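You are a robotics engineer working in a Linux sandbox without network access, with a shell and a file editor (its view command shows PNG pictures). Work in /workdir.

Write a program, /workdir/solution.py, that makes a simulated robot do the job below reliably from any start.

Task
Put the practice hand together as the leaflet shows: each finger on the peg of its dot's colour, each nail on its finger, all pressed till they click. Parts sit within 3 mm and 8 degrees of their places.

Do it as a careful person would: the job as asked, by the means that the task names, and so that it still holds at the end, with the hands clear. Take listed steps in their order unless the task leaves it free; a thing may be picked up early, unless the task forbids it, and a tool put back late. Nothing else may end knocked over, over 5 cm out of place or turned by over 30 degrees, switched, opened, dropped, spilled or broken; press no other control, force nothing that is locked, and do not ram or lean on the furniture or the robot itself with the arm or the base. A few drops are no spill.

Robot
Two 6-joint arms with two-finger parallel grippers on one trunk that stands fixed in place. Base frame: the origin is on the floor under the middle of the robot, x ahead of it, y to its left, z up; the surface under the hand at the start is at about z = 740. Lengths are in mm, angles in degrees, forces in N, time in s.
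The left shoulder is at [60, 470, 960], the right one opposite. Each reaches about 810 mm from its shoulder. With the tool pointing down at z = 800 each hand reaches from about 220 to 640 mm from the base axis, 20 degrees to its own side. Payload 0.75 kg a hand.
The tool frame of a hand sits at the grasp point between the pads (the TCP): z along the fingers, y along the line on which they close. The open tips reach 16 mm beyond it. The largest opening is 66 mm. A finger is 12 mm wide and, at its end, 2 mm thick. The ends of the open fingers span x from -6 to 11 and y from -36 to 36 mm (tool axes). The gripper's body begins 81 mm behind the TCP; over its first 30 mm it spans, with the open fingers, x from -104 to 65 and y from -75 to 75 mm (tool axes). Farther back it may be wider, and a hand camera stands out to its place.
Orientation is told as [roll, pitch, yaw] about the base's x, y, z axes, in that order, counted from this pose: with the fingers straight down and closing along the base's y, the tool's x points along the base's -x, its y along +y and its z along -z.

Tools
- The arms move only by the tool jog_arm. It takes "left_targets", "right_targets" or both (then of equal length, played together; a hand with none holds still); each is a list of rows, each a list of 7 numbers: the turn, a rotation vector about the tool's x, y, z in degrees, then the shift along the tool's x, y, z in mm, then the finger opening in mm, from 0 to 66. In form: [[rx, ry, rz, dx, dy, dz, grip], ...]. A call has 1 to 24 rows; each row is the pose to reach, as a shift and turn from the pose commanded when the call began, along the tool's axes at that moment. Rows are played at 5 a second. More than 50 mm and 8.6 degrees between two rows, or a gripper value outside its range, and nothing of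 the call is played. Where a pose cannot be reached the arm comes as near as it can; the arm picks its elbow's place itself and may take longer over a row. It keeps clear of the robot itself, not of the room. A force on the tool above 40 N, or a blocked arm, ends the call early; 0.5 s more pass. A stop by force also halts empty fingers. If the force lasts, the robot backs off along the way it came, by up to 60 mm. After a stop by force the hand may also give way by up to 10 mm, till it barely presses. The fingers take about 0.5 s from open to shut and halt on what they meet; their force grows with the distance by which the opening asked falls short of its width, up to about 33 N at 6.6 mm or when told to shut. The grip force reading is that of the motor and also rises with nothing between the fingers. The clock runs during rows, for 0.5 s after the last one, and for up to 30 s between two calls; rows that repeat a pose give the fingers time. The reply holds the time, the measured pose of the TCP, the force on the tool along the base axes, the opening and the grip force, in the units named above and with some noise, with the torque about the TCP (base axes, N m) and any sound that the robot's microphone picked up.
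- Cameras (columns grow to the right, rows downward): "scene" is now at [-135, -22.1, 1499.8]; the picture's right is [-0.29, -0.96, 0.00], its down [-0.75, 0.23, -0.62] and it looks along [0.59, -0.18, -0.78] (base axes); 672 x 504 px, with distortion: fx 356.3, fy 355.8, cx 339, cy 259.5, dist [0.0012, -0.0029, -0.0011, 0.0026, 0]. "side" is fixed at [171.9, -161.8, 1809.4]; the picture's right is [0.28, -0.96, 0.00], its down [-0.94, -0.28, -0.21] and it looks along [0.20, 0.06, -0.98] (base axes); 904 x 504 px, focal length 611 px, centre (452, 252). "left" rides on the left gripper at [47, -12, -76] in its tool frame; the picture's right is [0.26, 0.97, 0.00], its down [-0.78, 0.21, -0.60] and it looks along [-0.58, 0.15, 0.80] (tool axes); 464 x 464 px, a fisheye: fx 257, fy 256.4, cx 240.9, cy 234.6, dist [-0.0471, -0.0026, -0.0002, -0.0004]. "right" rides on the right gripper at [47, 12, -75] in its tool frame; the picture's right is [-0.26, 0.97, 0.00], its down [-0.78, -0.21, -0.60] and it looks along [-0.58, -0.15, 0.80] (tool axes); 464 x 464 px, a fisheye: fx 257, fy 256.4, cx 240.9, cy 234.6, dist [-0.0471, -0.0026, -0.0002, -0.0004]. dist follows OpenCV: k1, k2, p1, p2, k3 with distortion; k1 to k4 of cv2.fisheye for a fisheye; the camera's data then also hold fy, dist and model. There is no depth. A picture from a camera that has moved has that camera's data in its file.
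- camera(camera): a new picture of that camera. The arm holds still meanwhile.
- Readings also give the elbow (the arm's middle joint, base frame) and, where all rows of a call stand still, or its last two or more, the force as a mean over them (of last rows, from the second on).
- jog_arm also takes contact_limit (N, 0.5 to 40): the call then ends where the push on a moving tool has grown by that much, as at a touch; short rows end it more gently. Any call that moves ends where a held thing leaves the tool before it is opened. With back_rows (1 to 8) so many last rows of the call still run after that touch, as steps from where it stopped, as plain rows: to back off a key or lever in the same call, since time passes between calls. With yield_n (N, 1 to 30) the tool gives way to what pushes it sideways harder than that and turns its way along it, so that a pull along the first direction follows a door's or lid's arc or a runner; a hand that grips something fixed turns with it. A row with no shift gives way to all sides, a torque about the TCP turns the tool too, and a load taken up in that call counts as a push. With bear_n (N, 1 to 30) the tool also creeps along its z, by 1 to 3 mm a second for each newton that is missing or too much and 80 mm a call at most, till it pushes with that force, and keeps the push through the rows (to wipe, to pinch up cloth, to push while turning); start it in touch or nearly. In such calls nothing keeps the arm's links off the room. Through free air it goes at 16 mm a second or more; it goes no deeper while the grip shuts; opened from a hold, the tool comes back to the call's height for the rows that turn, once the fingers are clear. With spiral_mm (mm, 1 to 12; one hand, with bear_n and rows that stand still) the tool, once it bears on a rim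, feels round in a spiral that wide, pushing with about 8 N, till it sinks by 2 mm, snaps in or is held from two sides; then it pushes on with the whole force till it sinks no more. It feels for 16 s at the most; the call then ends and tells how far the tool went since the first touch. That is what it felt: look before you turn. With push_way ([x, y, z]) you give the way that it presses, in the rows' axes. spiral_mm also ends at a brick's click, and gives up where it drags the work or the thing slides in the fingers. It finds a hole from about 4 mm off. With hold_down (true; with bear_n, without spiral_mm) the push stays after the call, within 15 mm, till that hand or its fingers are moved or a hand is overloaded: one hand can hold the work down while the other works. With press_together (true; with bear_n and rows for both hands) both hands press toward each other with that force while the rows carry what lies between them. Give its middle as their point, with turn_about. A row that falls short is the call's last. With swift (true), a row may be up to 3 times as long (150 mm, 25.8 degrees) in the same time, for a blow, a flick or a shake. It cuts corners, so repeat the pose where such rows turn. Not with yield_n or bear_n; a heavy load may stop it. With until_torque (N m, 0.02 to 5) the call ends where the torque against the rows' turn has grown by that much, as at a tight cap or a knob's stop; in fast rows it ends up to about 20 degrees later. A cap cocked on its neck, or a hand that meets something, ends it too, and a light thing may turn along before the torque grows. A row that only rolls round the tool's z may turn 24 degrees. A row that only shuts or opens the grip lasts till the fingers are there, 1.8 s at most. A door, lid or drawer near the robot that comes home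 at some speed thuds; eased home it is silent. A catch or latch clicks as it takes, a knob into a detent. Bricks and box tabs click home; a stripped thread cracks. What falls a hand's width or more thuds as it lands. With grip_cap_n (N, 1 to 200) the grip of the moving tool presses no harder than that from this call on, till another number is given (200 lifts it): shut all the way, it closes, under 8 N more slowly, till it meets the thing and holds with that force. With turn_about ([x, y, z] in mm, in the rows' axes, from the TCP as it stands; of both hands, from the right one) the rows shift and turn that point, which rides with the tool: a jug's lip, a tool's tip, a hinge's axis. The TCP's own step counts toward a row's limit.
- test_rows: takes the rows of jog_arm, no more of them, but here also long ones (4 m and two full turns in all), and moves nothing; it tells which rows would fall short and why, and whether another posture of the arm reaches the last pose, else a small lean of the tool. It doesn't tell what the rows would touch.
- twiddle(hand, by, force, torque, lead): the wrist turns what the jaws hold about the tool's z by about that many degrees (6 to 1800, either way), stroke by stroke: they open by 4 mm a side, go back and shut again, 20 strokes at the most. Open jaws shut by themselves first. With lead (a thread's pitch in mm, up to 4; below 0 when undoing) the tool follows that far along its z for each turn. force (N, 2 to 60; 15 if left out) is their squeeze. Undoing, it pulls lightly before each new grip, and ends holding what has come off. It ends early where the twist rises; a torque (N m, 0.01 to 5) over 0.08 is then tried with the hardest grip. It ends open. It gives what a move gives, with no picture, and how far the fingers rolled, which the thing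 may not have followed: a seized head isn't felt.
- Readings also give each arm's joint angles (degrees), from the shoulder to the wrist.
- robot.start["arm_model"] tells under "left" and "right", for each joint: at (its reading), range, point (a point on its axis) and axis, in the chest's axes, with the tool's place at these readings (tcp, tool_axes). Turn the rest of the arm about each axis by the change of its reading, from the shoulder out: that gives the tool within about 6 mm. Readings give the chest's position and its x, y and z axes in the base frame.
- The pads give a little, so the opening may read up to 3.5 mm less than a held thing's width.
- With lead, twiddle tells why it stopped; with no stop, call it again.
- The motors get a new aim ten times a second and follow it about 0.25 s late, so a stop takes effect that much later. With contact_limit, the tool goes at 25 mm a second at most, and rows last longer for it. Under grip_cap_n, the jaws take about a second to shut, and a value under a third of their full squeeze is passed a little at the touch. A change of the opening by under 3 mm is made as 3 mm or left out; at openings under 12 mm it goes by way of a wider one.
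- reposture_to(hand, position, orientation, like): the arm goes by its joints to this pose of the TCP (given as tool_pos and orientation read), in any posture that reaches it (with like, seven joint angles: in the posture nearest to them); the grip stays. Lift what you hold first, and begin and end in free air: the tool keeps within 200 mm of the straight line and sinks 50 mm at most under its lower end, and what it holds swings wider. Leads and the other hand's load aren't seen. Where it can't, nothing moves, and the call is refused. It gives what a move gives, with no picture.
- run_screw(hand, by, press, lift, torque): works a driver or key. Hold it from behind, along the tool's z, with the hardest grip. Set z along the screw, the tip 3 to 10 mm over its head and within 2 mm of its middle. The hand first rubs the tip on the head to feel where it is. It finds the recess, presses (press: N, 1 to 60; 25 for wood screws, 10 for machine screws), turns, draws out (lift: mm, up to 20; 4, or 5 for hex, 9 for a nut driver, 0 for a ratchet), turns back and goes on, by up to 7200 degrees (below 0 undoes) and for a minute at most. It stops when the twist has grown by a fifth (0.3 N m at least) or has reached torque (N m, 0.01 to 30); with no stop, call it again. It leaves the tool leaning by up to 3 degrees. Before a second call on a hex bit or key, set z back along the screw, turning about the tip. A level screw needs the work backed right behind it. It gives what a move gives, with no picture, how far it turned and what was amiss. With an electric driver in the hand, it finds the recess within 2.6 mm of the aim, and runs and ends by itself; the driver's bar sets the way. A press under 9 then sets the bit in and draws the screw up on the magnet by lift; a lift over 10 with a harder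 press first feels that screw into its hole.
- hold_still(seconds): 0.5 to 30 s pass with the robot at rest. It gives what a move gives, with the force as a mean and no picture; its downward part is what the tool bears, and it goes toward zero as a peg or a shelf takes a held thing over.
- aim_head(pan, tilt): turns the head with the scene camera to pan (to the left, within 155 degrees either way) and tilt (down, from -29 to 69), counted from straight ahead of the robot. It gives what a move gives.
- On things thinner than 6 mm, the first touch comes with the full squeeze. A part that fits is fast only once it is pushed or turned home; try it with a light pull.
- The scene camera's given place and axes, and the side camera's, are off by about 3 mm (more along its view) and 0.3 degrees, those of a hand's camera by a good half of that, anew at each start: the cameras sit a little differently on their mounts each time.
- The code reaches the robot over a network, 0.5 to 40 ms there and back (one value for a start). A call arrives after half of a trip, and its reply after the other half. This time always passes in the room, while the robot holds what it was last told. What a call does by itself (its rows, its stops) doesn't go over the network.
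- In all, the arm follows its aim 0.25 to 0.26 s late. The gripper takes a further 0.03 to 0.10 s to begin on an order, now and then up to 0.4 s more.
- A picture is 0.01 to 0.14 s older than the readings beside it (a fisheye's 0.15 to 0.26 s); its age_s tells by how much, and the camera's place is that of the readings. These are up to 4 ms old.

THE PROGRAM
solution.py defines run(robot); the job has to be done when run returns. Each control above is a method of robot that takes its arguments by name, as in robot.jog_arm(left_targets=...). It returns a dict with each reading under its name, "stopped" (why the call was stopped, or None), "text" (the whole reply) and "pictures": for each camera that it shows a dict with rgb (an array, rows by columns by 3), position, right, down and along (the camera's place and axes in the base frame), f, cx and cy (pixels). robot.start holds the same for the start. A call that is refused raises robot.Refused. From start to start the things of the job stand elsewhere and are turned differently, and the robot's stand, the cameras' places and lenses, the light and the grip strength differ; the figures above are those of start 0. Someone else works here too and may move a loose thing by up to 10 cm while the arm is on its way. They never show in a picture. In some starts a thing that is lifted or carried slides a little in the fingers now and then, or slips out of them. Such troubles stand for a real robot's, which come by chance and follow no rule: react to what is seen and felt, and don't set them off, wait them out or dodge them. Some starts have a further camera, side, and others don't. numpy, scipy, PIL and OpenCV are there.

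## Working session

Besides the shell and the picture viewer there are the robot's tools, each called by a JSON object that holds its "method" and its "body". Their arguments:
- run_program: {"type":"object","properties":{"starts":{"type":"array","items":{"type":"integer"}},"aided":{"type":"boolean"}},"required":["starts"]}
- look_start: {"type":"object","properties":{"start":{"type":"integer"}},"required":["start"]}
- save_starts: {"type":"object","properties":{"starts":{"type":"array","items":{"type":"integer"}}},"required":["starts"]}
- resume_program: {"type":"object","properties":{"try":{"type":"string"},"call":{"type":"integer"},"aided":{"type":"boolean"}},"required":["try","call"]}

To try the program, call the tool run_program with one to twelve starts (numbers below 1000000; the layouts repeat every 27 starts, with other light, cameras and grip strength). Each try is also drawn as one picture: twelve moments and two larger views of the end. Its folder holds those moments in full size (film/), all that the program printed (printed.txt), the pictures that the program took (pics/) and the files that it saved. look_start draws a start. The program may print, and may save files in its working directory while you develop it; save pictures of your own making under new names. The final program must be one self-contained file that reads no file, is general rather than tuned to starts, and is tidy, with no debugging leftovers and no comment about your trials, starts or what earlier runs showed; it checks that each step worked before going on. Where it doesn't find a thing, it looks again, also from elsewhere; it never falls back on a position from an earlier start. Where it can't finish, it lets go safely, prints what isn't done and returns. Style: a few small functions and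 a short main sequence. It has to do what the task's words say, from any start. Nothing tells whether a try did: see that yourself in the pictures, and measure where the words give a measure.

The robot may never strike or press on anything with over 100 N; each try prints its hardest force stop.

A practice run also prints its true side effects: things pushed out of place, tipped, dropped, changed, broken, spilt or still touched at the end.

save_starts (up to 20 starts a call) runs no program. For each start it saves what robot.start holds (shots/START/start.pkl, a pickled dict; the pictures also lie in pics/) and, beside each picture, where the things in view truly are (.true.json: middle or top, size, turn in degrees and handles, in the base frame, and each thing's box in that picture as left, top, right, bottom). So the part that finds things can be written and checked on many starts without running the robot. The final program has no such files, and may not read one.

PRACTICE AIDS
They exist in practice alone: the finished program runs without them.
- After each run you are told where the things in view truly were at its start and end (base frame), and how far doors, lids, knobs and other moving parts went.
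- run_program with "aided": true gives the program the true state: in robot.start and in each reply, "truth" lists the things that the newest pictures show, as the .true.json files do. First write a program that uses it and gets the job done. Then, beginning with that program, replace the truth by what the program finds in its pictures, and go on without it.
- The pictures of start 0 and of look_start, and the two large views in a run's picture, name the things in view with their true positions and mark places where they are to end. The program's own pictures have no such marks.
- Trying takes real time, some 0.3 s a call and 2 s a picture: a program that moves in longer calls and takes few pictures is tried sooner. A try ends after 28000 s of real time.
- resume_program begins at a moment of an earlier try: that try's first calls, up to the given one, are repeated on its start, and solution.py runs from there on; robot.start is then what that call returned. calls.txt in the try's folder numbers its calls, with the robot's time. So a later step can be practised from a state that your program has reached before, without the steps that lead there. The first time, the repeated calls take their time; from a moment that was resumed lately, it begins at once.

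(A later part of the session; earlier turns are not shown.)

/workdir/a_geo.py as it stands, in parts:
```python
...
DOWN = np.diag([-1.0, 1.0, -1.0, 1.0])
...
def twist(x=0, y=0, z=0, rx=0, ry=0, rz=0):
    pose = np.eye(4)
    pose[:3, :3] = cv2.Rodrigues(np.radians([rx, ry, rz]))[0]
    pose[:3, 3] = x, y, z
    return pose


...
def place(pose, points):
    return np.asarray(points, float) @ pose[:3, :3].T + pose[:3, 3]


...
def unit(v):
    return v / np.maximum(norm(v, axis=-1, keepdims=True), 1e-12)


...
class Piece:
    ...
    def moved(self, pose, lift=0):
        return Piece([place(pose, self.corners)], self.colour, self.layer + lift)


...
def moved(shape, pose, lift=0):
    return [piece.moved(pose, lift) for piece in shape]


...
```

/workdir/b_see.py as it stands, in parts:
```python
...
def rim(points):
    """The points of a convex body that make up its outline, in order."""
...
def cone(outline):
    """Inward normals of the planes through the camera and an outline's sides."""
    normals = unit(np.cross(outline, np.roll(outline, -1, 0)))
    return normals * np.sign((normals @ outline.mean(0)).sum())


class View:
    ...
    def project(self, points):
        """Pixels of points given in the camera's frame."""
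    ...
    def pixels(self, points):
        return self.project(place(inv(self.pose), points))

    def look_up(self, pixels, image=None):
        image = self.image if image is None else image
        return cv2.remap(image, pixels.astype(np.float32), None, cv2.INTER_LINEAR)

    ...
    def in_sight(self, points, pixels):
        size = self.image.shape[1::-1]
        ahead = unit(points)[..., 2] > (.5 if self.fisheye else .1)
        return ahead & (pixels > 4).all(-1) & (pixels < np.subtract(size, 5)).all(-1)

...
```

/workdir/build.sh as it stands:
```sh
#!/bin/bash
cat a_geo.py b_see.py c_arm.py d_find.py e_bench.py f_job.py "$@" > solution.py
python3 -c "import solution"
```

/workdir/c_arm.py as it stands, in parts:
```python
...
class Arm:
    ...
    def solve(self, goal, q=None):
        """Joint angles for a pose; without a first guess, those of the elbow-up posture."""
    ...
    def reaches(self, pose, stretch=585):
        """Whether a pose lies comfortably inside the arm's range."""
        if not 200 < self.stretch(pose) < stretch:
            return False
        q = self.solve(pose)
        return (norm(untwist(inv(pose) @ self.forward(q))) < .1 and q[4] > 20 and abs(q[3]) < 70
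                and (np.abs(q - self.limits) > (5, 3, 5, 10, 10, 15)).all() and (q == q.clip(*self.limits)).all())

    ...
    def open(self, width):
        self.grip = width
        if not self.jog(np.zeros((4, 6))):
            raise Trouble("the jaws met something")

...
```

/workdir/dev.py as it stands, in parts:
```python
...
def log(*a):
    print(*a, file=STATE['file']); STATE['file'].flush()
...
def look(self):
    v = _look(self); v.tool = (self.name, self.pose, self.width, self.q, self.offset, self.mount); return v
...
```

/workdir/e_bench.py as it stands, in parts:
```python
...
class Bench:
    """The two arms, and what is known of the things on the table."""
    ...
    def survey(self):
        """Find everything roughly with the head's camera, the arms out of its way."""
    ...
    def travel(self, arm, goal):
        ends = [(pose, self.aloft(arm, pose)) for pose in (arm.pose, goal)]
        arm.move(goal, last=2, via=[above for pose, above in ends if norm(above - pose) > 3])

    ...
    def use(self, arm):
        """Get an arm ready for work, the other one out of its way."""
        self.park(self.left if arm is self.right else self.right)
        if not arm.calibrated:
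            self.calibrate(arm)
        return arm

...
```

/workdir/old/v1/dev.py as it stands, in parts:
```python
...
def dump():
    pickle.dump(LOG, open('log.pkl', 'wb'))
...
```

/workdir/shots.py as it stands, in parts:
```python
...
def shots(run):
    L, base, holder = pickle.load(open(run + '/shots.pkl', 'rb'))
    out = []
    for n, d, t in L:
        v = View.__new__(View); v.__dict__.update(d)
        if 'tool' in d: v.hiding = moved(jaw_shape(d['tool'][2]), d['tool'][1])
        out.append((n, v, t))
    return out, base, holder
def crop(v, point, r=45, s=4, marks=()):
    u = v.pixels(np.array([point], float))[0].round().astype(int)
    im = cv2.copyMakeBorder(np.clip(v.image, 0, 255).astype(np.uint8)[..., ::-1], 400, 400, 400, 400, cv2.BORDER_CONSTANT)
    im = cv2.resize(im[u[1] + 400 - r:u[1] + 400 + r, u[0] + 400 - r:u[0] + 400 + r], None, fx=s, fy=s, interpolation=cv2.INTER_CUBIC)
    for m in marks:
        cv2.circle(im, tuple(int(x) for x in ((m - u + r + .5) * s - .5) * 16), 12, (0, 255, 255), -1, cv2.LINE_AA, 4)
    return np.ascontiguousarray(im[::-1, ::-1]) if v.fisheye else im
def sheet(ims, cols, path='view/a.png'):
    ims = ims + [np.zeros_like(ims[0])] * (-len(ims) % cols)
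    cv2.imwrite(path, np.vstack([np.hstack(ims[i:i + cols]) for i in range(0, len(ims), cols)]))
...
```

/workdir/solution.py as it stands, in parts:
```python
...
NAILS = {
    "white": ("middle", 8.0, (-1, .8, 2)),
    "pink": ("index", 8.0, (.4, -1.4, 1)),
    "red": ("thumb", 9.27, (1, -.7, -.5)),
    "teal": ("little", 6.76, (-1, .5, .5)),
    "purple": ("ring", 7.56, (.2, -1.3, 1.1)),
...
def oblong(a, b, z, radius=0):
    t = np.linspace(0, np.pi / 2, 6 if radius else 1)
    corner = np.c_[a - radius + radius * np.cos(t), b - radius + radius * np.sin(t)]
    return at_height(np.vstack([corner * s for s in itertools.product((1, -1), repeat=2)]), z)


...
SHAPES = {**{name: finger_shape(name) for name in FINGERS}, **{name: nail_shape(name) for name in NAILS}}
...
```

View /workdir/start0/pics/000_side.png

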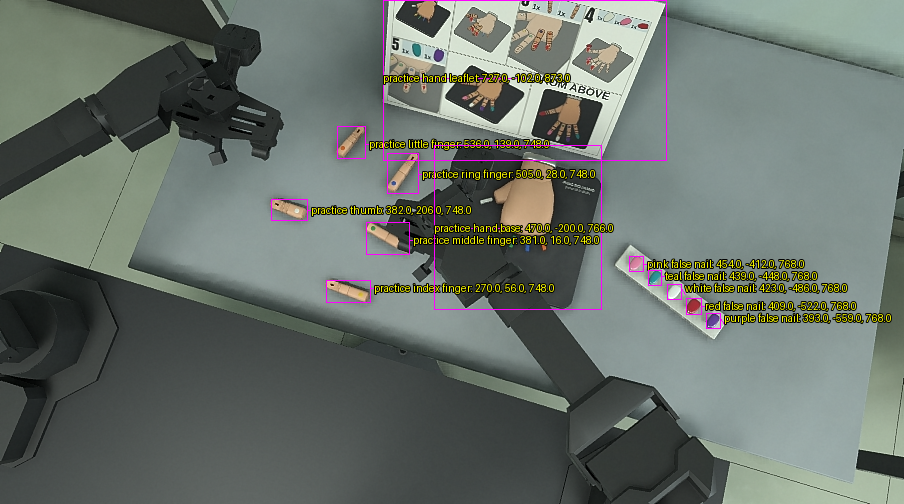

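```bash
cd /workdir && grep -h -E "DROP|TROUBLE" runs/036_*/log.txt | cut -c1-250 | sed "s/'size.*'yaw'/'yaw'/"; python3 - <<'EOF'
from shots import *
ims = []
for run in sorted(glob.glob('runs/036_*')):
    S = shots(run)[0]
    seen = {}
    for n, v, t in S[:-1]:
        if t: seen[n] = (v, t)
    for n, (v, t) in seen.items():
        im = crop(v, t['centre'], 90, 1.5) if False else cv2.resize(crop(v, t['centre'], 90, 2), (280, 280), interpolation=cv2.INTER_AREA)
        cv2.putText(im, '%s %d' % (n, t['tilt']), (3, 15), 0, .5, (0, 255, 255)); ims.append(im)
sheet(ims, 5)
EOF
```

```text
TROUBLE the thumb finger is not where it was call 35
DROP index 0.3 [ 378.07 -114.49  810.  ] {'name': 'practice index finger', 'centre': [380.0, -97.0, 748.0], 'yaw': -93.0, 'tilt': 0, 'foot_top_z': [740.0, 757.0]}
DROP middle 0.85 [ 307.72 -211.72  825.  ] {'name': 'practice middle finger', 'centre': [288.0, -207.0, 766.0], 'yaw': -99.0, 'tilt': 5, 'foot_top_z': [754.0, 778.0]}
DROP ring 0.85 [ 341.87 -230.18  810.  ] {'name': 'practice ring finger', 'centre': [328.0, -236.0, 771.0], 'yaw': -75.0, 'tilt': 38, 'foot_top_z': [744.0, 797.0]}
DROP little 0.3 [ 378.93 -101.64  810.  ] {'name': 'practice little finger', 'centre': [359.0, -106.0, 755.0], 'yaw': -150.0, 'tilt': 42, 'foot_top_z': [723.0, 786.0]}
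DROP thumb 1.0 [ 476.11 -282.89  825.  ] {'name': 'practice thumb', 'centre': [466.0, -285.0, 765.0], 'yaw': -79.0, 'tilt': 90, 'foot_top_z': [727.0, 803.0]}
DROP index 0.85 [ 416.33 -271.6   810.  ] {'name': 'practice index finger', 'centre': [410.0, -274.0, 762.0], 'yaw': -60.0, 'tilt': 0, 'foot_top_z': [754.0, 771.0]}
DROP middle 0.3 [356.18 -96.16 810.  ] {'name': 'practice middle finger', 'centre': [346.0, -94.0, 748.0], 'yaw': -86.0, 'tilt': 0, 'foot_top_z': [740.0, 757.0]}
DROP ring 1.0 [ 424.9  -385.03  825.  ] {'name': 'practice ring finger', 'centre': [413.0, -386.0, 766.0], 'yaw': -104.0, 'tilt': 37, 'foot_top_z': [745.0, 787.0]}
DROP little 0.3 [ 474.28 -196.76  810.  ] {'name': 'practice little finger', 'centre': [475.0, -200.0, 748.0], 'yaw': -87.0, 'tilt': 0, 'foot_top_z': [740.0, 757.0]}
DROP thumb 1.0 [ 486.12 -220.13  810.  ] {'name': 'practice thumb', 'centre': [487.0, -209.0, 766.0], 'yaw': -73.0, 'tilt': 28, 'foot_top_z': [741.0, 791.0]}
DROP index 1.0 [ 431.1  -265.37  810.  ] {'name': 'practice index finger', 'centre': [428.0, -239.0, 763.0], 'yaw': -23.0, 'tilt': 90, 'foot_top_z': [731.0, 795.0]}
DROP middle 0.3 [ 502.09 -144.5   825.  ] {'name': 'practice middle finger', 'centre': [491.0, -158.0, 748.0], 'yaw': -81.0, 'tilt': 0, 'foot_top_z': [740.0, 757.0]}
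DROP ring 0.6 [ 382.75 -207.68  810.  ] {'name': 'practice ring finger', 'centre': [374.0, -210.0, 762.0], 'yaw': -95.0, 'tilt': 0, 'foot_top_z': [754.0, 771.0]}
DROP little 0.6 [ 373.52 -269.15  825.  ] {'name': 'practice little finger', 'centre': [368.0, -274.0, 762.0], 'yaw': -61.0, 'tilt': 0, 'foot_top_z': [754.0, 771.0]}
DROP thumb 0.85 [ 478.53 -115.42  810.  ] {'name': 'practice thumb', 'centre': [490.0, -91.0, 762.0], 'yaw': -88.0, 'tilt': 0, 'foot_top_z': [754.0, 771.0]}
DROP index 0.6 [368.44 -81.95 810.  ] {'name': 'practice index finger', 'centre': [362.0, -61.0, 748.0], 'yaw': -78.0, 'tilt': 0, 'foot_top_z': [740.0, 757.0]}
TROUBLE the middle finger is not to be seen call 153
DROP ring 0.85 [ 413.3  -188.47  810.  ] {'name': 'practice ring finger', 'centre': [379.0, -191.0, 762.0], 'yaw': -96.0, 'tilt': 0, 'foot_top_z': [754.0, 771.0]}
DROP little 0.6 [ 399.38 -148.67  810.  ] {'name': 'practice little finger', 'centre': [397.0, -152.0, 762.0], 'yaw': -98.0, 'tilt': 0, 'foot_top_z': [754.0, 771.0]}
```

View /workdir/view/a.png

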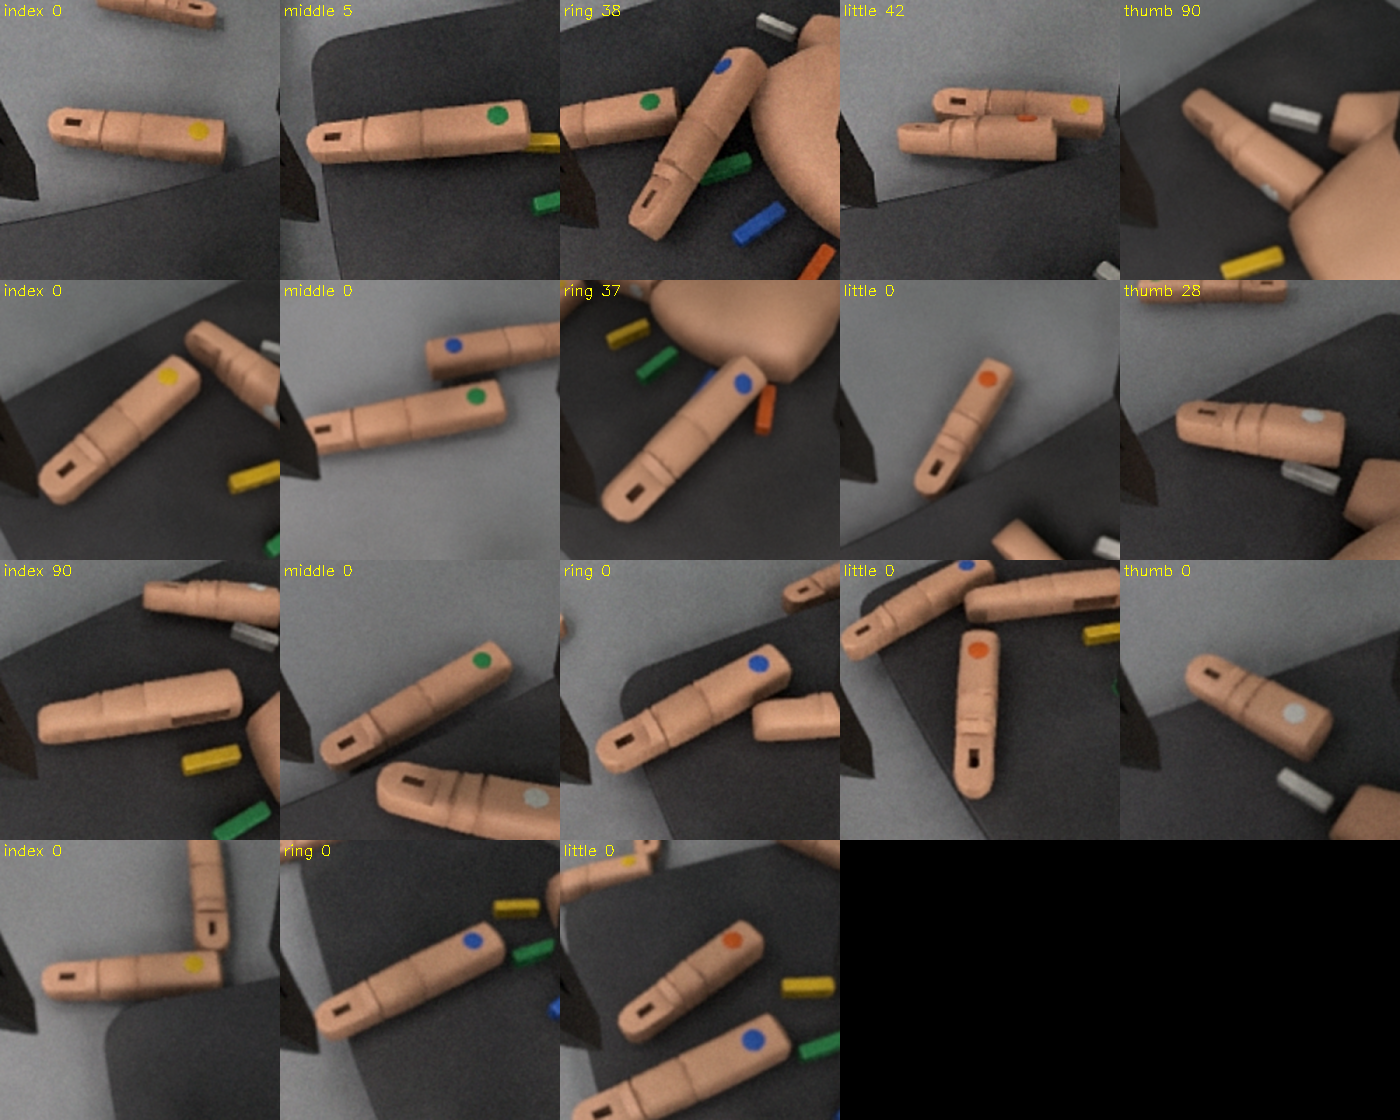

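```bash
cd /workdir && grep -v " mv " runs/036_start1000/log.txt | head -40 | cut -c1-200; ls runs/036_start1000 | head -30; python3 - <<'EOF'
import cv2, glob, numpy as np
f = sorted(glob.glob('/workdir/runs/036_start1000/ov_*'))
print(f[:16])
EOF
```

```text
   [0] __init__ other 0.85 n286 [ 1.46  2.41 -1.53  0.06  0.04 -0.14]
   [1] __init__ other 0.77 n293 [-0.03 -0.06  1.75  0.01 -0.05  0.04]
   rectangle 52 0.25 [ 401.66 -501.48  740.      0.      0.     33.  ]
   rectangle 250 0.21 [ 370. -244.  740.    0.    0.    0.]
   [2] survey base 0.97 n131 [ 0.46 -2.45  0.    0.   -0.   -0.23]
   rectangle 52 0.23 [ 396.5  -505.59  740.      0.      0.     39.  ]
   rectangle 250 0.2 [ 370. -244.  740.    0.    0.    0.]
   [3] survey base 0.98 n131 [ 0.33 -2.49  0.    0.   -0.01 -0.24]
fetch_finger thumb call 10 clock 14.0 real 11
locate_finger thumb call 10 clock 14.0 real 11
calibrate right call 10 clock 14.0 real 11
   [4] calibrate base 0.98 n435 [ 0.01  1.22 -0.26 -0.96 -0.24  0.3 ]
   [5] calibrate base 0.99 n444 [-1.27 -0.26 -0.08 -0.15 -0.04 -0.03]
   [6] calibrate base 0.99 n448 [ 0.74  0.3  -0.17  0.13 -0.01 -0.09]
   [7] calibrate base 1.00 n483 [ 0.04 -0.17  0.03  0.02 -0.02  0.01]
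   [8] locate_finger thumb 0.43 n63 [-3.03  2.13 -0.12 -0.   -0.01  3.44]
   [8] locate_finger thumb 0.89 n62 [-1.92  0.62  0.18 -0.01 -0.01  0.61]
   at [ 237.44  125.35  740.18   -0.     -0.   -107.83]
relay thumb call 20 clock 32.1 real 23
plan_relay thumb call 20 clock 32.1 real 23
   plan left [-44.3   0.   19.3   0.    0.  180. ] 30.0 [260.  60. 740.   0.   0. 120.]
calibrate left call 22 clock 39.2 real 27
   [9] calibrate base 0.98 n246 [-0.26 -3.1  -4.26  1.42  2.19 -2.35]
   [10] calibrate base 0.98 n284 [-1.12  1.05  1.22  0.31  0.14 -0.1 ]
   [11] calibrate base 0.97 n254 [-0.06 -2.54 -0.78 -0.02  0.13 -0.03]
   [12] calibrate base 0.96 n267 [-0.81 -0.93  0.08 -0.21  0.23 -0.17]
pick_finger thumb left call 31 clock 51.3 real 36
   [13] pick_finger thumb 0.00 n93 [0. 0. 0. 0. 0. 0.]
TROUBLE the thumb finger is not where it was call 35
   rectangle 52 0.21 [ 396.5  -505.59  740.      0.      0.     39.  ]
   rectangle 250 0.2 [ 370. -244.  740.    0.    0.    0.]
   [14] survey base 0.99 n131 [ 0.36 -2.5   0.    0.   -0.   -0.27]
fetch_finger index call 41 clock 68.1 real 46
locate_finger index call 41 clock 68.1 real 46
   [15] locate_finger index 0.77 n64 [-3.46 -1.19 -0.37  0.01 -0.01 -0.28]
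   [15] locate_finger index 0.51 n62 [ 0.4   1.3   0.22 -0.   -0.    0.87]
   [15] locate_finger index 0.91 n75 [-1.16  0.67 -0.39 -0.01 -0.01  1.13]
   at [ 471.76  -40.67  739.61   -0.     -0.   -178.87]
relay index call 43 clock 73.8 real 49
plan_relay index call 43 clock 73.8 real 49
calls.txt
film
film.png
log.pkl
log.txt
ov_000___init__.jpg
ov_001___init__.jpg
ov_002_survey.jpg
ov_003_survey.jpg
ov_004_calibrate.jpg
ov_005_calibrate.jpg
ov_006_calibrate.jpg
ov_007_calibrate.jpg
ov_008_locate_finger.jpg
ov_009_calibrate.jpg
ov_010_calibrate.jpg
ov_011_calibrate.jpg
ov_012_calibrate.jpg
ov_013_pick_finger.jpg
ov_014_survey.jpg
ov_015_locate_finger.jpg
ov_016_pick_finger.jpg
ov_017_pick_finger.jpg
ov_018_locate_finger.jpg
ov_019_pick_finger.jpg
ov_020_pick_finger.jpg
ov_021_survey.jpg
ov_022_locate_finger.jpg
ov_023_pick_finger.jpg
ov_024_pick_finger.jpg
['/workdir/runs/036_start1000/ov_000___init__.jpg', '/workdir/runs/036_start1000/ov_001___init__.jpg', '/workdir/runs/036_start1000/ov_002_survey.jpg', '/workdir/runs/036_start1000/ov_003_survey.jpg', '/workdir/runs/036_start1000/ov_004_calibrate.jpg', '/workdir/runs/036_start1000/ov_005_calibrate.jpg', '/workdir/runs/036_start1000/ov_006_calibrate.jpg', '/workdir/runs/036_start1000/ov_007_calibrate.jpg', '/workdir/runs/036_start1000/ov_008_locate_finger.jpg', '/workdir/runs/036_start1000/ov_009_calibrate.jpg', '/workdir/runs/036_start1000/ov_010_calibrate.jpg', '/workdir/runs/036_start1000/ov_011_calibrate.jpg', '/workdir/runs/036_start1000/ov_012_calibrate.jpg', '/workdir/runs/036_start1000/ov_013_pick_finger.jpg', '/workdir/runs/036_start1000/ov_014_survey.jpg', '/workdir/runs/036_start1000/ov_015_locate_finger.jpg']
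```

View /workdir/runs/036_start1000/film.png

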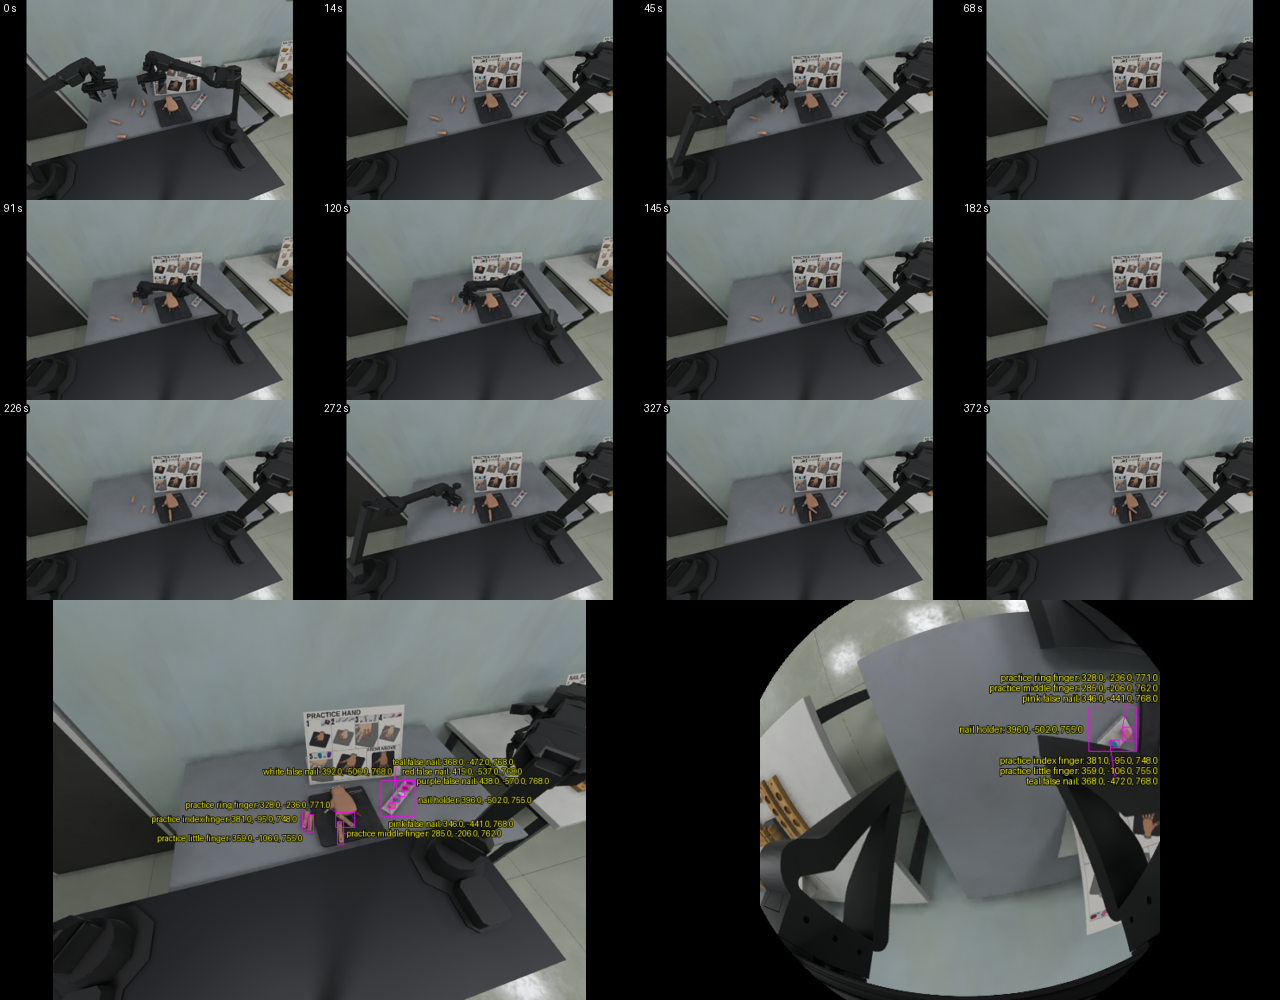

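```bash
cd /workdir && cat > z6.py <<'EOF'
def main(robot):
    bench = Bench(robot); bench.survey(); arm = bench.use(bench.right)
    shots = []
    for x, y, z, yaw, pitch in ((330, -80, 840, 180, 0), (330, -150, 830, 150, -20), (280, -120, 830, 110, 0), (320, -60, 800, 180, -35)):
        pose = twist(x, y, z, rz=yaw) @ twist(ry=pitch) @ DOWN
        log(x, y, arm.reaches(pose), arm.solve(pose), arm.limits)
        if arm.reaches(pose):
            bench.travel(arm, pose)
            v = arm.look(); shots.append(('p', v, None))
    pickle.dump(([(n, v.__dict__ | dict(hiding=[]), t) for n, v, t in shots], bench.base, bench.holder), open('shots.pkl', 'wb'))
EOF
./build.sh dev.py z6.py
```

```text
(no output)
```

{"method": "run_program", "body": {"starts": [1002]}}

```text
start 1002: the program ran to its end; ended at 44 s after 26 calls; force stops 0; side effects: none; picture: runs/037_start1002/film.png
truly, at the start (base frame, mm): practice thumb middle [520.0, -171.0, 748.0], turned -174.0 degrees; red false nail middle [495.0, -725.0, 768.0], turned -27.0 degrees; practice index finger middle [579.0, 145.0, 748.0], turned 145.0 degrees; pink false nail middle [484.0, -607.0, 768.0], turned -65.0 degrees; practice middle finger middle [356.0, 58.0, 748.0], turned -153.0 degrees; white false nail middle [491.0, -687.0, 768.0], turned -81.0 degrees; practice ring finger middle [403.0, -65.0, 748.0], turned 79.0 degrees; purple false nail middle [498.0, -765.0, 768.0], turned -97.0 degrees; practice little finger middle [559.0, -51.0, 748.0], turned 120.0 degrees; teal false nail middle [488.0, -646.0, 768.0], turned -113.0 degrees; practice hand base middle [470.0, -350.0, 766.0], turned -90.0 degrees
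truly, at the end (base frame, mm): practice thumb middle [520.0, -171.0, 748.0], turned -174.0 degrees; red false nail middle [495.0, -725.0, 768.0], turned -27.0 degrees; practice index finger middle [579.0, 145.0, 748.0], turned 145.0 degrees; pink false nail middle [484.0, -607.0, 768.0], turned -65.0 degrees; practice middle finger middle [356.0, 58.0, 748.0], turned -153.0 degrees; white false nail middle [491.0, -687.0, 768.0], turned -81.0 degrees; practice ring finger middle [403.0, -65.0, 748.0], turned 79.0 degrees; purple false nail middle [498.0, -765.0, 768.0], turned -97.0 degrees; practice little finger middle [559.0, -51.0, 748.0], turned 120.0 degrees; teal false nail middle [488.0, -646.0, 768.0], turned -113.0 degrees; practice hand base middle [470.0, -350.0, 766.0], turned -90.0 degrees
```

```bash
cd /workdir && grep -v " mv " runs/037_start1002/log.txt | tail -12 | cut -c1-250; python3 - <<'EOF'
from shots import *
S = shots('runs/037_start1002')[0]
ims=[]
for n,v,t in S:
    im = np.clip(v.image,0,255).astype(np.uint8)[...,::-1].copy()
    im = cv2.resize((255*(im/255.)**.7).astype(np.uint8), None, fx=1.5, fy=1.5)
    for (x,z),c in (((188,839),(0,0,255)),((188,800),(0,255,0)),((188,740),(255,0,0)),((150,740),(255,255,0))):
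        for u in v.pixels(np.array([(x,y,z) for y in range(-400,300,20)],float)):
            cv2.circle(im, tuple(int(k*1.5) for k in u), 1, c, -1)
    ims.append(np.ascontiguousarray(im[::-1,::-1]))
sheet(ims,2)
EOF
```

```text
   [3] calibrate base 0.96 n413 [-1.31 -1.03  2.28  0.62 -2.2   1.36]
   [4] calibrate base 0.95 n459 [ 0.07  0.36 -0.75 -0.25 -0.    0.05]
   [5] calibrate base 0.93 n487 [-0.07  0.54  0.44  0.22 -0.12 -0.13]
   [6] calibrate base 0.97 n474 [-0.07  0.09  0.04  0.02  0.05  0.16]
330 -80 True [  55.31   32.23   86.08   -0.05   61.66 -124.72] [[-175. -104.    2. -175. -105. -175.]
 [ 175.   70.  178.  175.  126.  175.]]
330 -150 True [  40.98   28.31   98.11   21.42   62.04 -120.61] [[-175. -104.    2. -175. -105. -175.]
 [ 175.   70.  178.  175.  126.  175.]]
280 -120 True [ 57.84  23.58 103.61  -0.05  52.82 -52.18] [[-175. -104.    2. -175. -105. -175.]
 [ 175.   70.  178.  175.  126.  175.]]
320 -60 True [  47.59   55.11   58.28   25.03   91.67 -137.37] [[-175. -104.    2. -175. -105. -175.]
 [ 175.   70.  178.  175.  126.  175.]]
```

View /workdir/view/a.png

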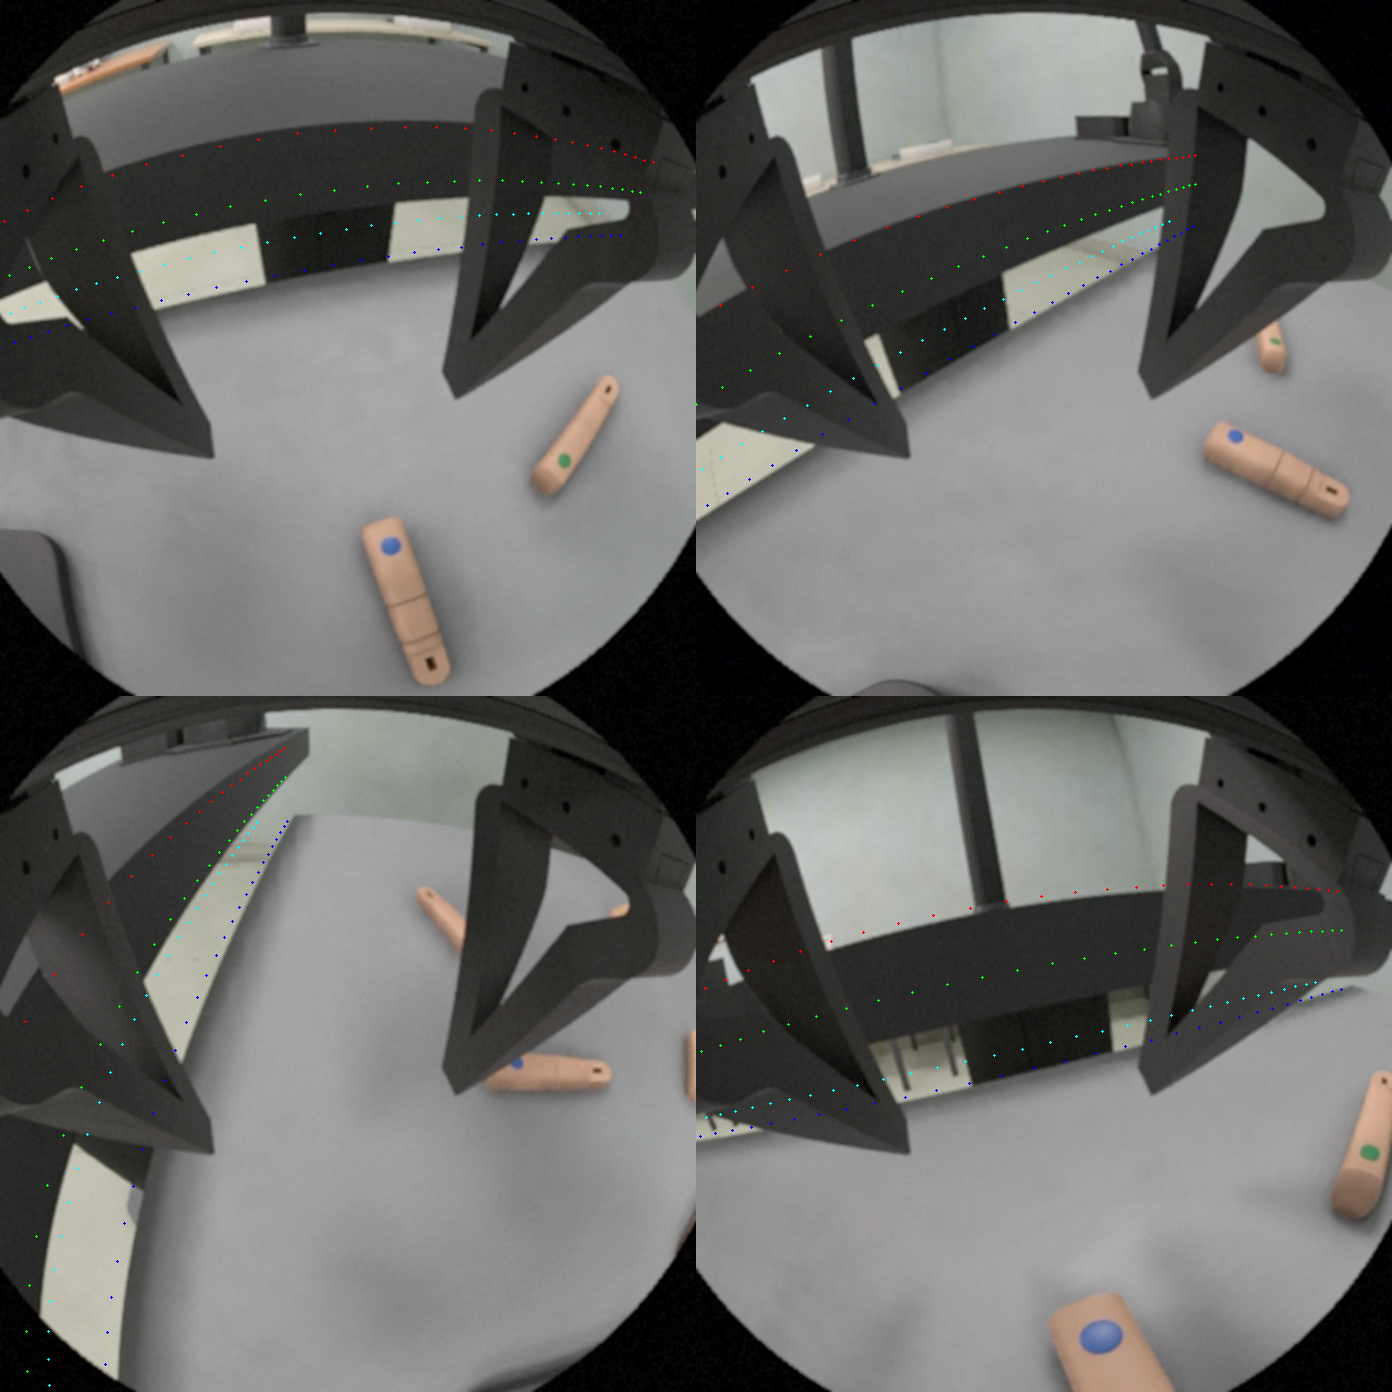

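```bash
cd /workdir && python3 - <<'EOF'
from shots import *
S = shots('runs/037_start1002')[0]
ys = np.arange(-300, 200, 5.)
def score(x,z,sign):
    tot=[]
    for n,v,t in S:
        P = np.c_[np.full(len(ys),x), ys, np.full(len(ys),z)]
        cam = place(inv(v.pose), P); u = v.project(cam); ok = v.in_sight(cam,u)
        for piece in moved(v.hiding, inv(v.pose)):
            ok &= (unit(cam) @ cone(rim(piece.corners)).T).min(1) < -.03
        t_ = unit(np.gradient(u,axis=0)); nrm = t_[:,::-1]*(1,-1)
        d = v.pixels(P+(0,0,1))-u; nrm *= np.sign((nrm*d).sum(1))[:,None]
        a = v.look_up((u+1.5*nrm)[None])[0].mean(1); b = v.look_up((u-1.5*nrm)[None])[0].mean(1)
        tot.append(np.clip(sign*(a-b)[ok],-10,12).mean() if ok.sum()>3 else 0)
    return np.sum(tot)
for sign, zs in ((1, range(820,860,1)), (-1, range(760,800,1))):
    r = sorted(((score(x,z,sign),x,z) for x in range(150,200,2) for z in zs), reverse=True)
    print(r[:4])
EOF
grep -h -i "meet the robot\|refused" runs/*/log.txt | cut -c1-220 | head
```

```text
[(np.float32(47.8211), 168, 836), (np.float32(47.817387), 170, 836), (np.float32(47.814167), 172, 836), (np.float32(47.67314), 170, 835)]
[(np.float32(26.176825), 176, 779), (np.float32(26.128384), 178, 780), (np.float32(25.715382), 180, 781), (np.float32(25.61884), 172, 776)]
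```

```bash
cd /workdir && grep -H -i -B6 -A2 "would meet\|would m" runs/03*/log.txt | grep -v " mv " | cut -c1-260 | head -30; grep -h "stopped in" runs/0[23]*/log.txt | sed 's/.*\(stopped in.*\)/\1/' | sed 's/row [0-9]*//' | cut -c1-90 | sort | uniq -c | sort -rn | head
```

```text
runs/031_start1003/log.txt-plan_relay middle call 206 clock 365.5 real 296
runs/031_start1003/log.txt-   plan right [-11.7   0.   19.3   0.    0.    0. ] 30.0 [290. -30. 740.   0.   0. -60.]
runs/031_start1003/log.txt-pick_finger middle right call 206 clock 365.5 real 296
runs/031_start1003/log.txt-   [45] pick_finger middle 0.95 n164 [ 0.77 -0.35  0.32 -0.08 -0.02  0.06]
runs/031_start1003/log.txt-   [46] pick_finger middle 0.94 n185 [-0.34 -0.42  0.12 -0.13 -0.05 -0.03]
runs/031_start1003/log.txt-take_hold right call 212 clock 376.0 real 303
runs/031_start1003/log.txt:       214 ['move', 'creep'] [249.8, -126.6, 761.0] F [-0.5, 0.5, 0.9] w 30.0 ['right hand out of reach, approached as far as the arm can: row 7 (row 7: the arm would meet the robo']
runs/031_start1003/log.txt-   width 17.0 off [-0.74 -0.44  2.26  0.08 -0.11  0.62]
runs/031_start1003/log.txt-put_down right call 219 clock 390.6 real 313
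     43 stopped in  (right hand): it sank and bears again, or is held from two sides; the commande
      4 stopped in  (right hand): the held thing left the tool; the commanded pose is now the meas
      4 stopped in  (right hand): the force on the tool passed its limit at 41 N (the readings are
      4 stopped in  (right hand): the force on the tool passed its limit at 40 N (the reading']
      1 stopped in  (right hand): the force on the tool passed its limit at 47 N (the readin']
      1 stopped in  (right hand): the force on the tool passed its limit at 45 N (the reading']
      1 stopped in  (right hand): the force on the tool passed its limit at 42 N (the reading']
      1 stopped in  (right hand): the force on the tool passed its limit at 40 N (the readings are
```

```bash
cd /workdir && python3 - <<'EOF'
from solution import *
from scipy.spatial import ConvexHull
for name in NAILS:
    shell = SHAPES[name][0].corners
    for d in (6.8, 6.3):
        P = np.vstack([shell, oblong(3.5,1.6,-d)])
        H = ConvexHull(P); com = np.array([-4.3,0,1.2])
        out = []
        for eq, sim in zip(H.equations, H.simplices):
            n = eq[:3]; foot = com - n*(n@com+eq[3])
            A = np.c_[P[sim].T.tolist()+[[1,1,1]]] if False else np.vstack([P[sim].T, np.ones(3)])
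            w = np.linalg.lstsq(A, np.r_[foot,1], rcond=None)[0]
            if w.min() > -1e-6:
                up = -n
                out.append((round(np.degrees(np.arccos(up[2]))), 'roll', round(np.degrees(np.arctan2(up[1],up[2]))), 'pitch', round(np.degrees(np.arcsin(-up[0])))))
        print(name, d, sorted(set(out)))
EOF
```

```text
white 6.8 [(23, 'roll', 0, 'pitch', -23), (46, 'roll', -45, 'pitch', -6), (46, 'roll', 45, 'pitch', -6), (47, 'roll', -47, 'pitch', 0), (47, 'roll', 47, 'pitch', 0), (56, 'roll', 0, 'pitch', 56), (90, 'roll', -90, 'pitch', 0), (90, 'roll', -90, 'pitch', 66), (90, 'roll', 90, 'pitch', 0), (90, 'roll', 90, 'pitch', 66), (90, 'roll', 180, 'pitch', -90), (90, 'roll', 180, 'pitch', 90), (178, 'roll', -178, 'pitch', 1), (178, 'roll', 178, 'pitch', 1)]
white 6.3 [(22, 'roll', 0, 'pitch', -22), (29, 'roll', -22, 'pitch', -20), (29, 'roll', 22, 'pitch', -20), (44, 'roll', -43, 'pitch', -6), (44, 'roll', 43, 'pitch', -6), (45, 'roll', -45, 'pitch', 0), (45, 'roll', 45, 'pitch', 0), (54, 'roll', 0, 'pitch', 54), (90, 'roll', -90, 'pitch', 0), (90, 'roll', -90, 'pitch', 66), (90, 'roll', 90, 'pitch', 0), (90, 'roll', 90, 'pitch', 66), (90, 'roll', 180, 'pitch', -90), (90, 'roll', 180, 'pitch', 90), (178, 'roll', -178, 'pitch', 1), (178, 'roll', 178, 'pitch', 1)]
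pink 6.8 [(23, 'roll', 0, 'pitch', -23), (46, 'roll', -45, 'pitch', -6), (46, 'roll', 45, 'pitch', -6), (47, 'roll', -47, 'pitch', 0), (47, 'roll', 47, 'pitch', 0), (56, 'roll', 0, 'pitch', 56), (90, 'roll', -90, 'pitch', 0), (90, 'roll', -90, 'pitch', 66), (90, 'roll', 90, 'pitch', 0), (90, 'roll', 90, 'pitch', 66), (90, 'roll', 180, 'pitch', -90), (90, 'roll', 180, 'pitch', 90), (178, 'roll', -178, 'pitch', 1), (178, 'roll', 178, 'pitch', 1)]
pink 6.3 [(22, 'roll', 0, 'pitch', -22), (29, 'roll', -22, 'pitch', -20), (29, 'roll', 22, 'pitch', -20), (44, 'roll', -43, 'pitch', -6), (44, 'roll', 43, 'pitch', -6), (45, 'roll', -45, 'pitch', 0), (45, 'roll', 45, 'pitch', 0), (54, 'roll', 0, 'pitch', 54), (90, 'roll', -90, 'pitch', 0), (90, 'roll', -90, 'pitch', 66), (90, 'roll', 90, 'pitch', 0), (90, 'roll', 90, 'pitch', 66), (90, 'roll', 180, 'pitch', -90), (90, 'roll', 180, 'pitch', 90), (178, 'roll', -178, 'pitch', 1), (178, 'roll', 178, 'pitch', 1)]
red 6.8 [(23, 'roll', 0, 'pitch', -23), (29, 'roll', -21, 'pitch', -21), (29, 'roll', 21, 'pitch', -21), (35, 'roll', -32, 'pitch', -16), (35, 'roll', 32, 'pitch', -16), (41, 'roll', -40, 'pitch', -6), (41, 'roll', 40, 'pitch', -6), (42, 'roll', -42, 'pitch', 0), (42, 'roll', 42, 'pitch', 0), (56, 'roll', 0, 'pitch', 56), (90, 'roll', -90, 'pitch', -10), (90, 'roll', -90, 'pitch', 0), (90, 'roll', -90, 'pitch', 69), (90, 'roll', 90, 'pitch', -10), (90, 'roll', 90, 'pitch', 0), (90, 'roll', 90, 'pitch', 69), (90, 'roll', 180, 'pitch', -90), (90, 'roll', 180, 'pitch', 90), (178, 'roll', -178, 'pitch', 1), (178, 'roll', 178, 'pitch', 1)]
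red 6.3 [(22, 'roll', 0, 'pitch', -22), (27, 'roll', -19, 'pitch', -20), (27, 'roll', 19, 'pitch', -20), (33, 'roll', -30, 'pitch', -15), (33, 'roll', 30, 'pitch', -15), (39, 'roll', -38, 'pitch', -6), (39, 'roll', 38, 'pitch', -6), (54, 'roll', 0, 'pitch', 54), (90, 'roll', -90, 'pitch', -10), (90, 'roll', -90, 'pitch', 0), (90, 'roll', -90, 'pitch', 69), (90, 'roll', 90, 'pitch', -10), (90, 'roll', 90, 'pitch', 0), (90, 'roll', 90, 'pitch', 69), (90, 'roll', 180, 'pitch', -90), (90, 'roll', 180, 'pitch', 90), (178, 'roll', -178, 'pitch', 1), (178, 'roll', 178, 'pitch', 1)]
teal 6.8 [(23, 'roll', 0, 'pitch', -23), (27, 'roll', -14, 'pitch', -23), (27, 'roll', 14, 'pitch', -23), (52, 'roll', -51, 'pitch', -6), (52, 'roll', 51, 'pitch', -6), (53, 'roll', -53, 'pitch', 0), (53, 'roll', 53, 'pitch', 0), (56, 'roll', 0, 'pitch', 56), (90, 'roll', -90, 'pitch', 0), (90, 'roll', 0, 'pitch', -90), (90, 'roll', 90, 'pitch', 0), (90, 'roll', 180, 'pitch', 90), (177, 'roll', -178, 'pitch', 1), (177, 'roll', 178, 'pitch', 1)]
teal 6.3 [(22, 'roll', 0, 'pitch', -22), (50, 'roll', -49, 'pitch', -5), (50, 'roll', 49, 'pitch', -5), (51, 'roll', -51, 'pitch', 0), (51, 'roll', 51, 'pitch', 0), (54, 'roll', 0, 'pitch', 54), (90, 'roll', -90, 'pitch', 0), (90, 'roll', 0, 'pitch', -90), (90, 'roll', 90, 'pitch', 0), (90, 'roll', 180, 'pitch', 90), (177, 'roll', -178, 'pitch', 1), (177, 'roll', 178, 'pitch', 1)]
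purple 6.8 [(23, 'roll', 0, 'pitch', -23), (48, 'roll', -47, 'pitch', -6), (48, 'roll', 47, 'pitch', -6), (49, 'roll', -49, 'pitch', 0), (49, 'roll', 49, 'pitch', 0), (56, 'roll', 0, 'pitch', 56), (90, 'roll', -90, 'pitch', 0), (90, 'roll', 90, 'pitch', 0), (90, 'roll', 180, 'pitch', -90), (90, 'roll', 180, 'pitch', 90), (178, 'roll', -178, 'pitch', 1), (178, 'roll', 178, 'pitch', 1)]
purple 6.3 [(22, 'roll', 0, 'pitch', -22), (46, 'roll', -45, 'pitch', -6), (46, 'roll', 45, 'pitch', -6), (47, 'roll', -47, 'pitch', 0), (47, 'roll', 47, 'pitch', 0), (54, 'roll', 0, 'pitch', 54), (90, 'roll', -90, 'pitch', 0), (90, 'roll', 90, 'pitch', 0), (90, 'roll', 180, 'pitch', -90), (90, 'roll', 180, 'pitch', 90), (178, 'roll', -178, 'pitch', 1), (178, 'roll', 178, 'pitch', 1)]
```

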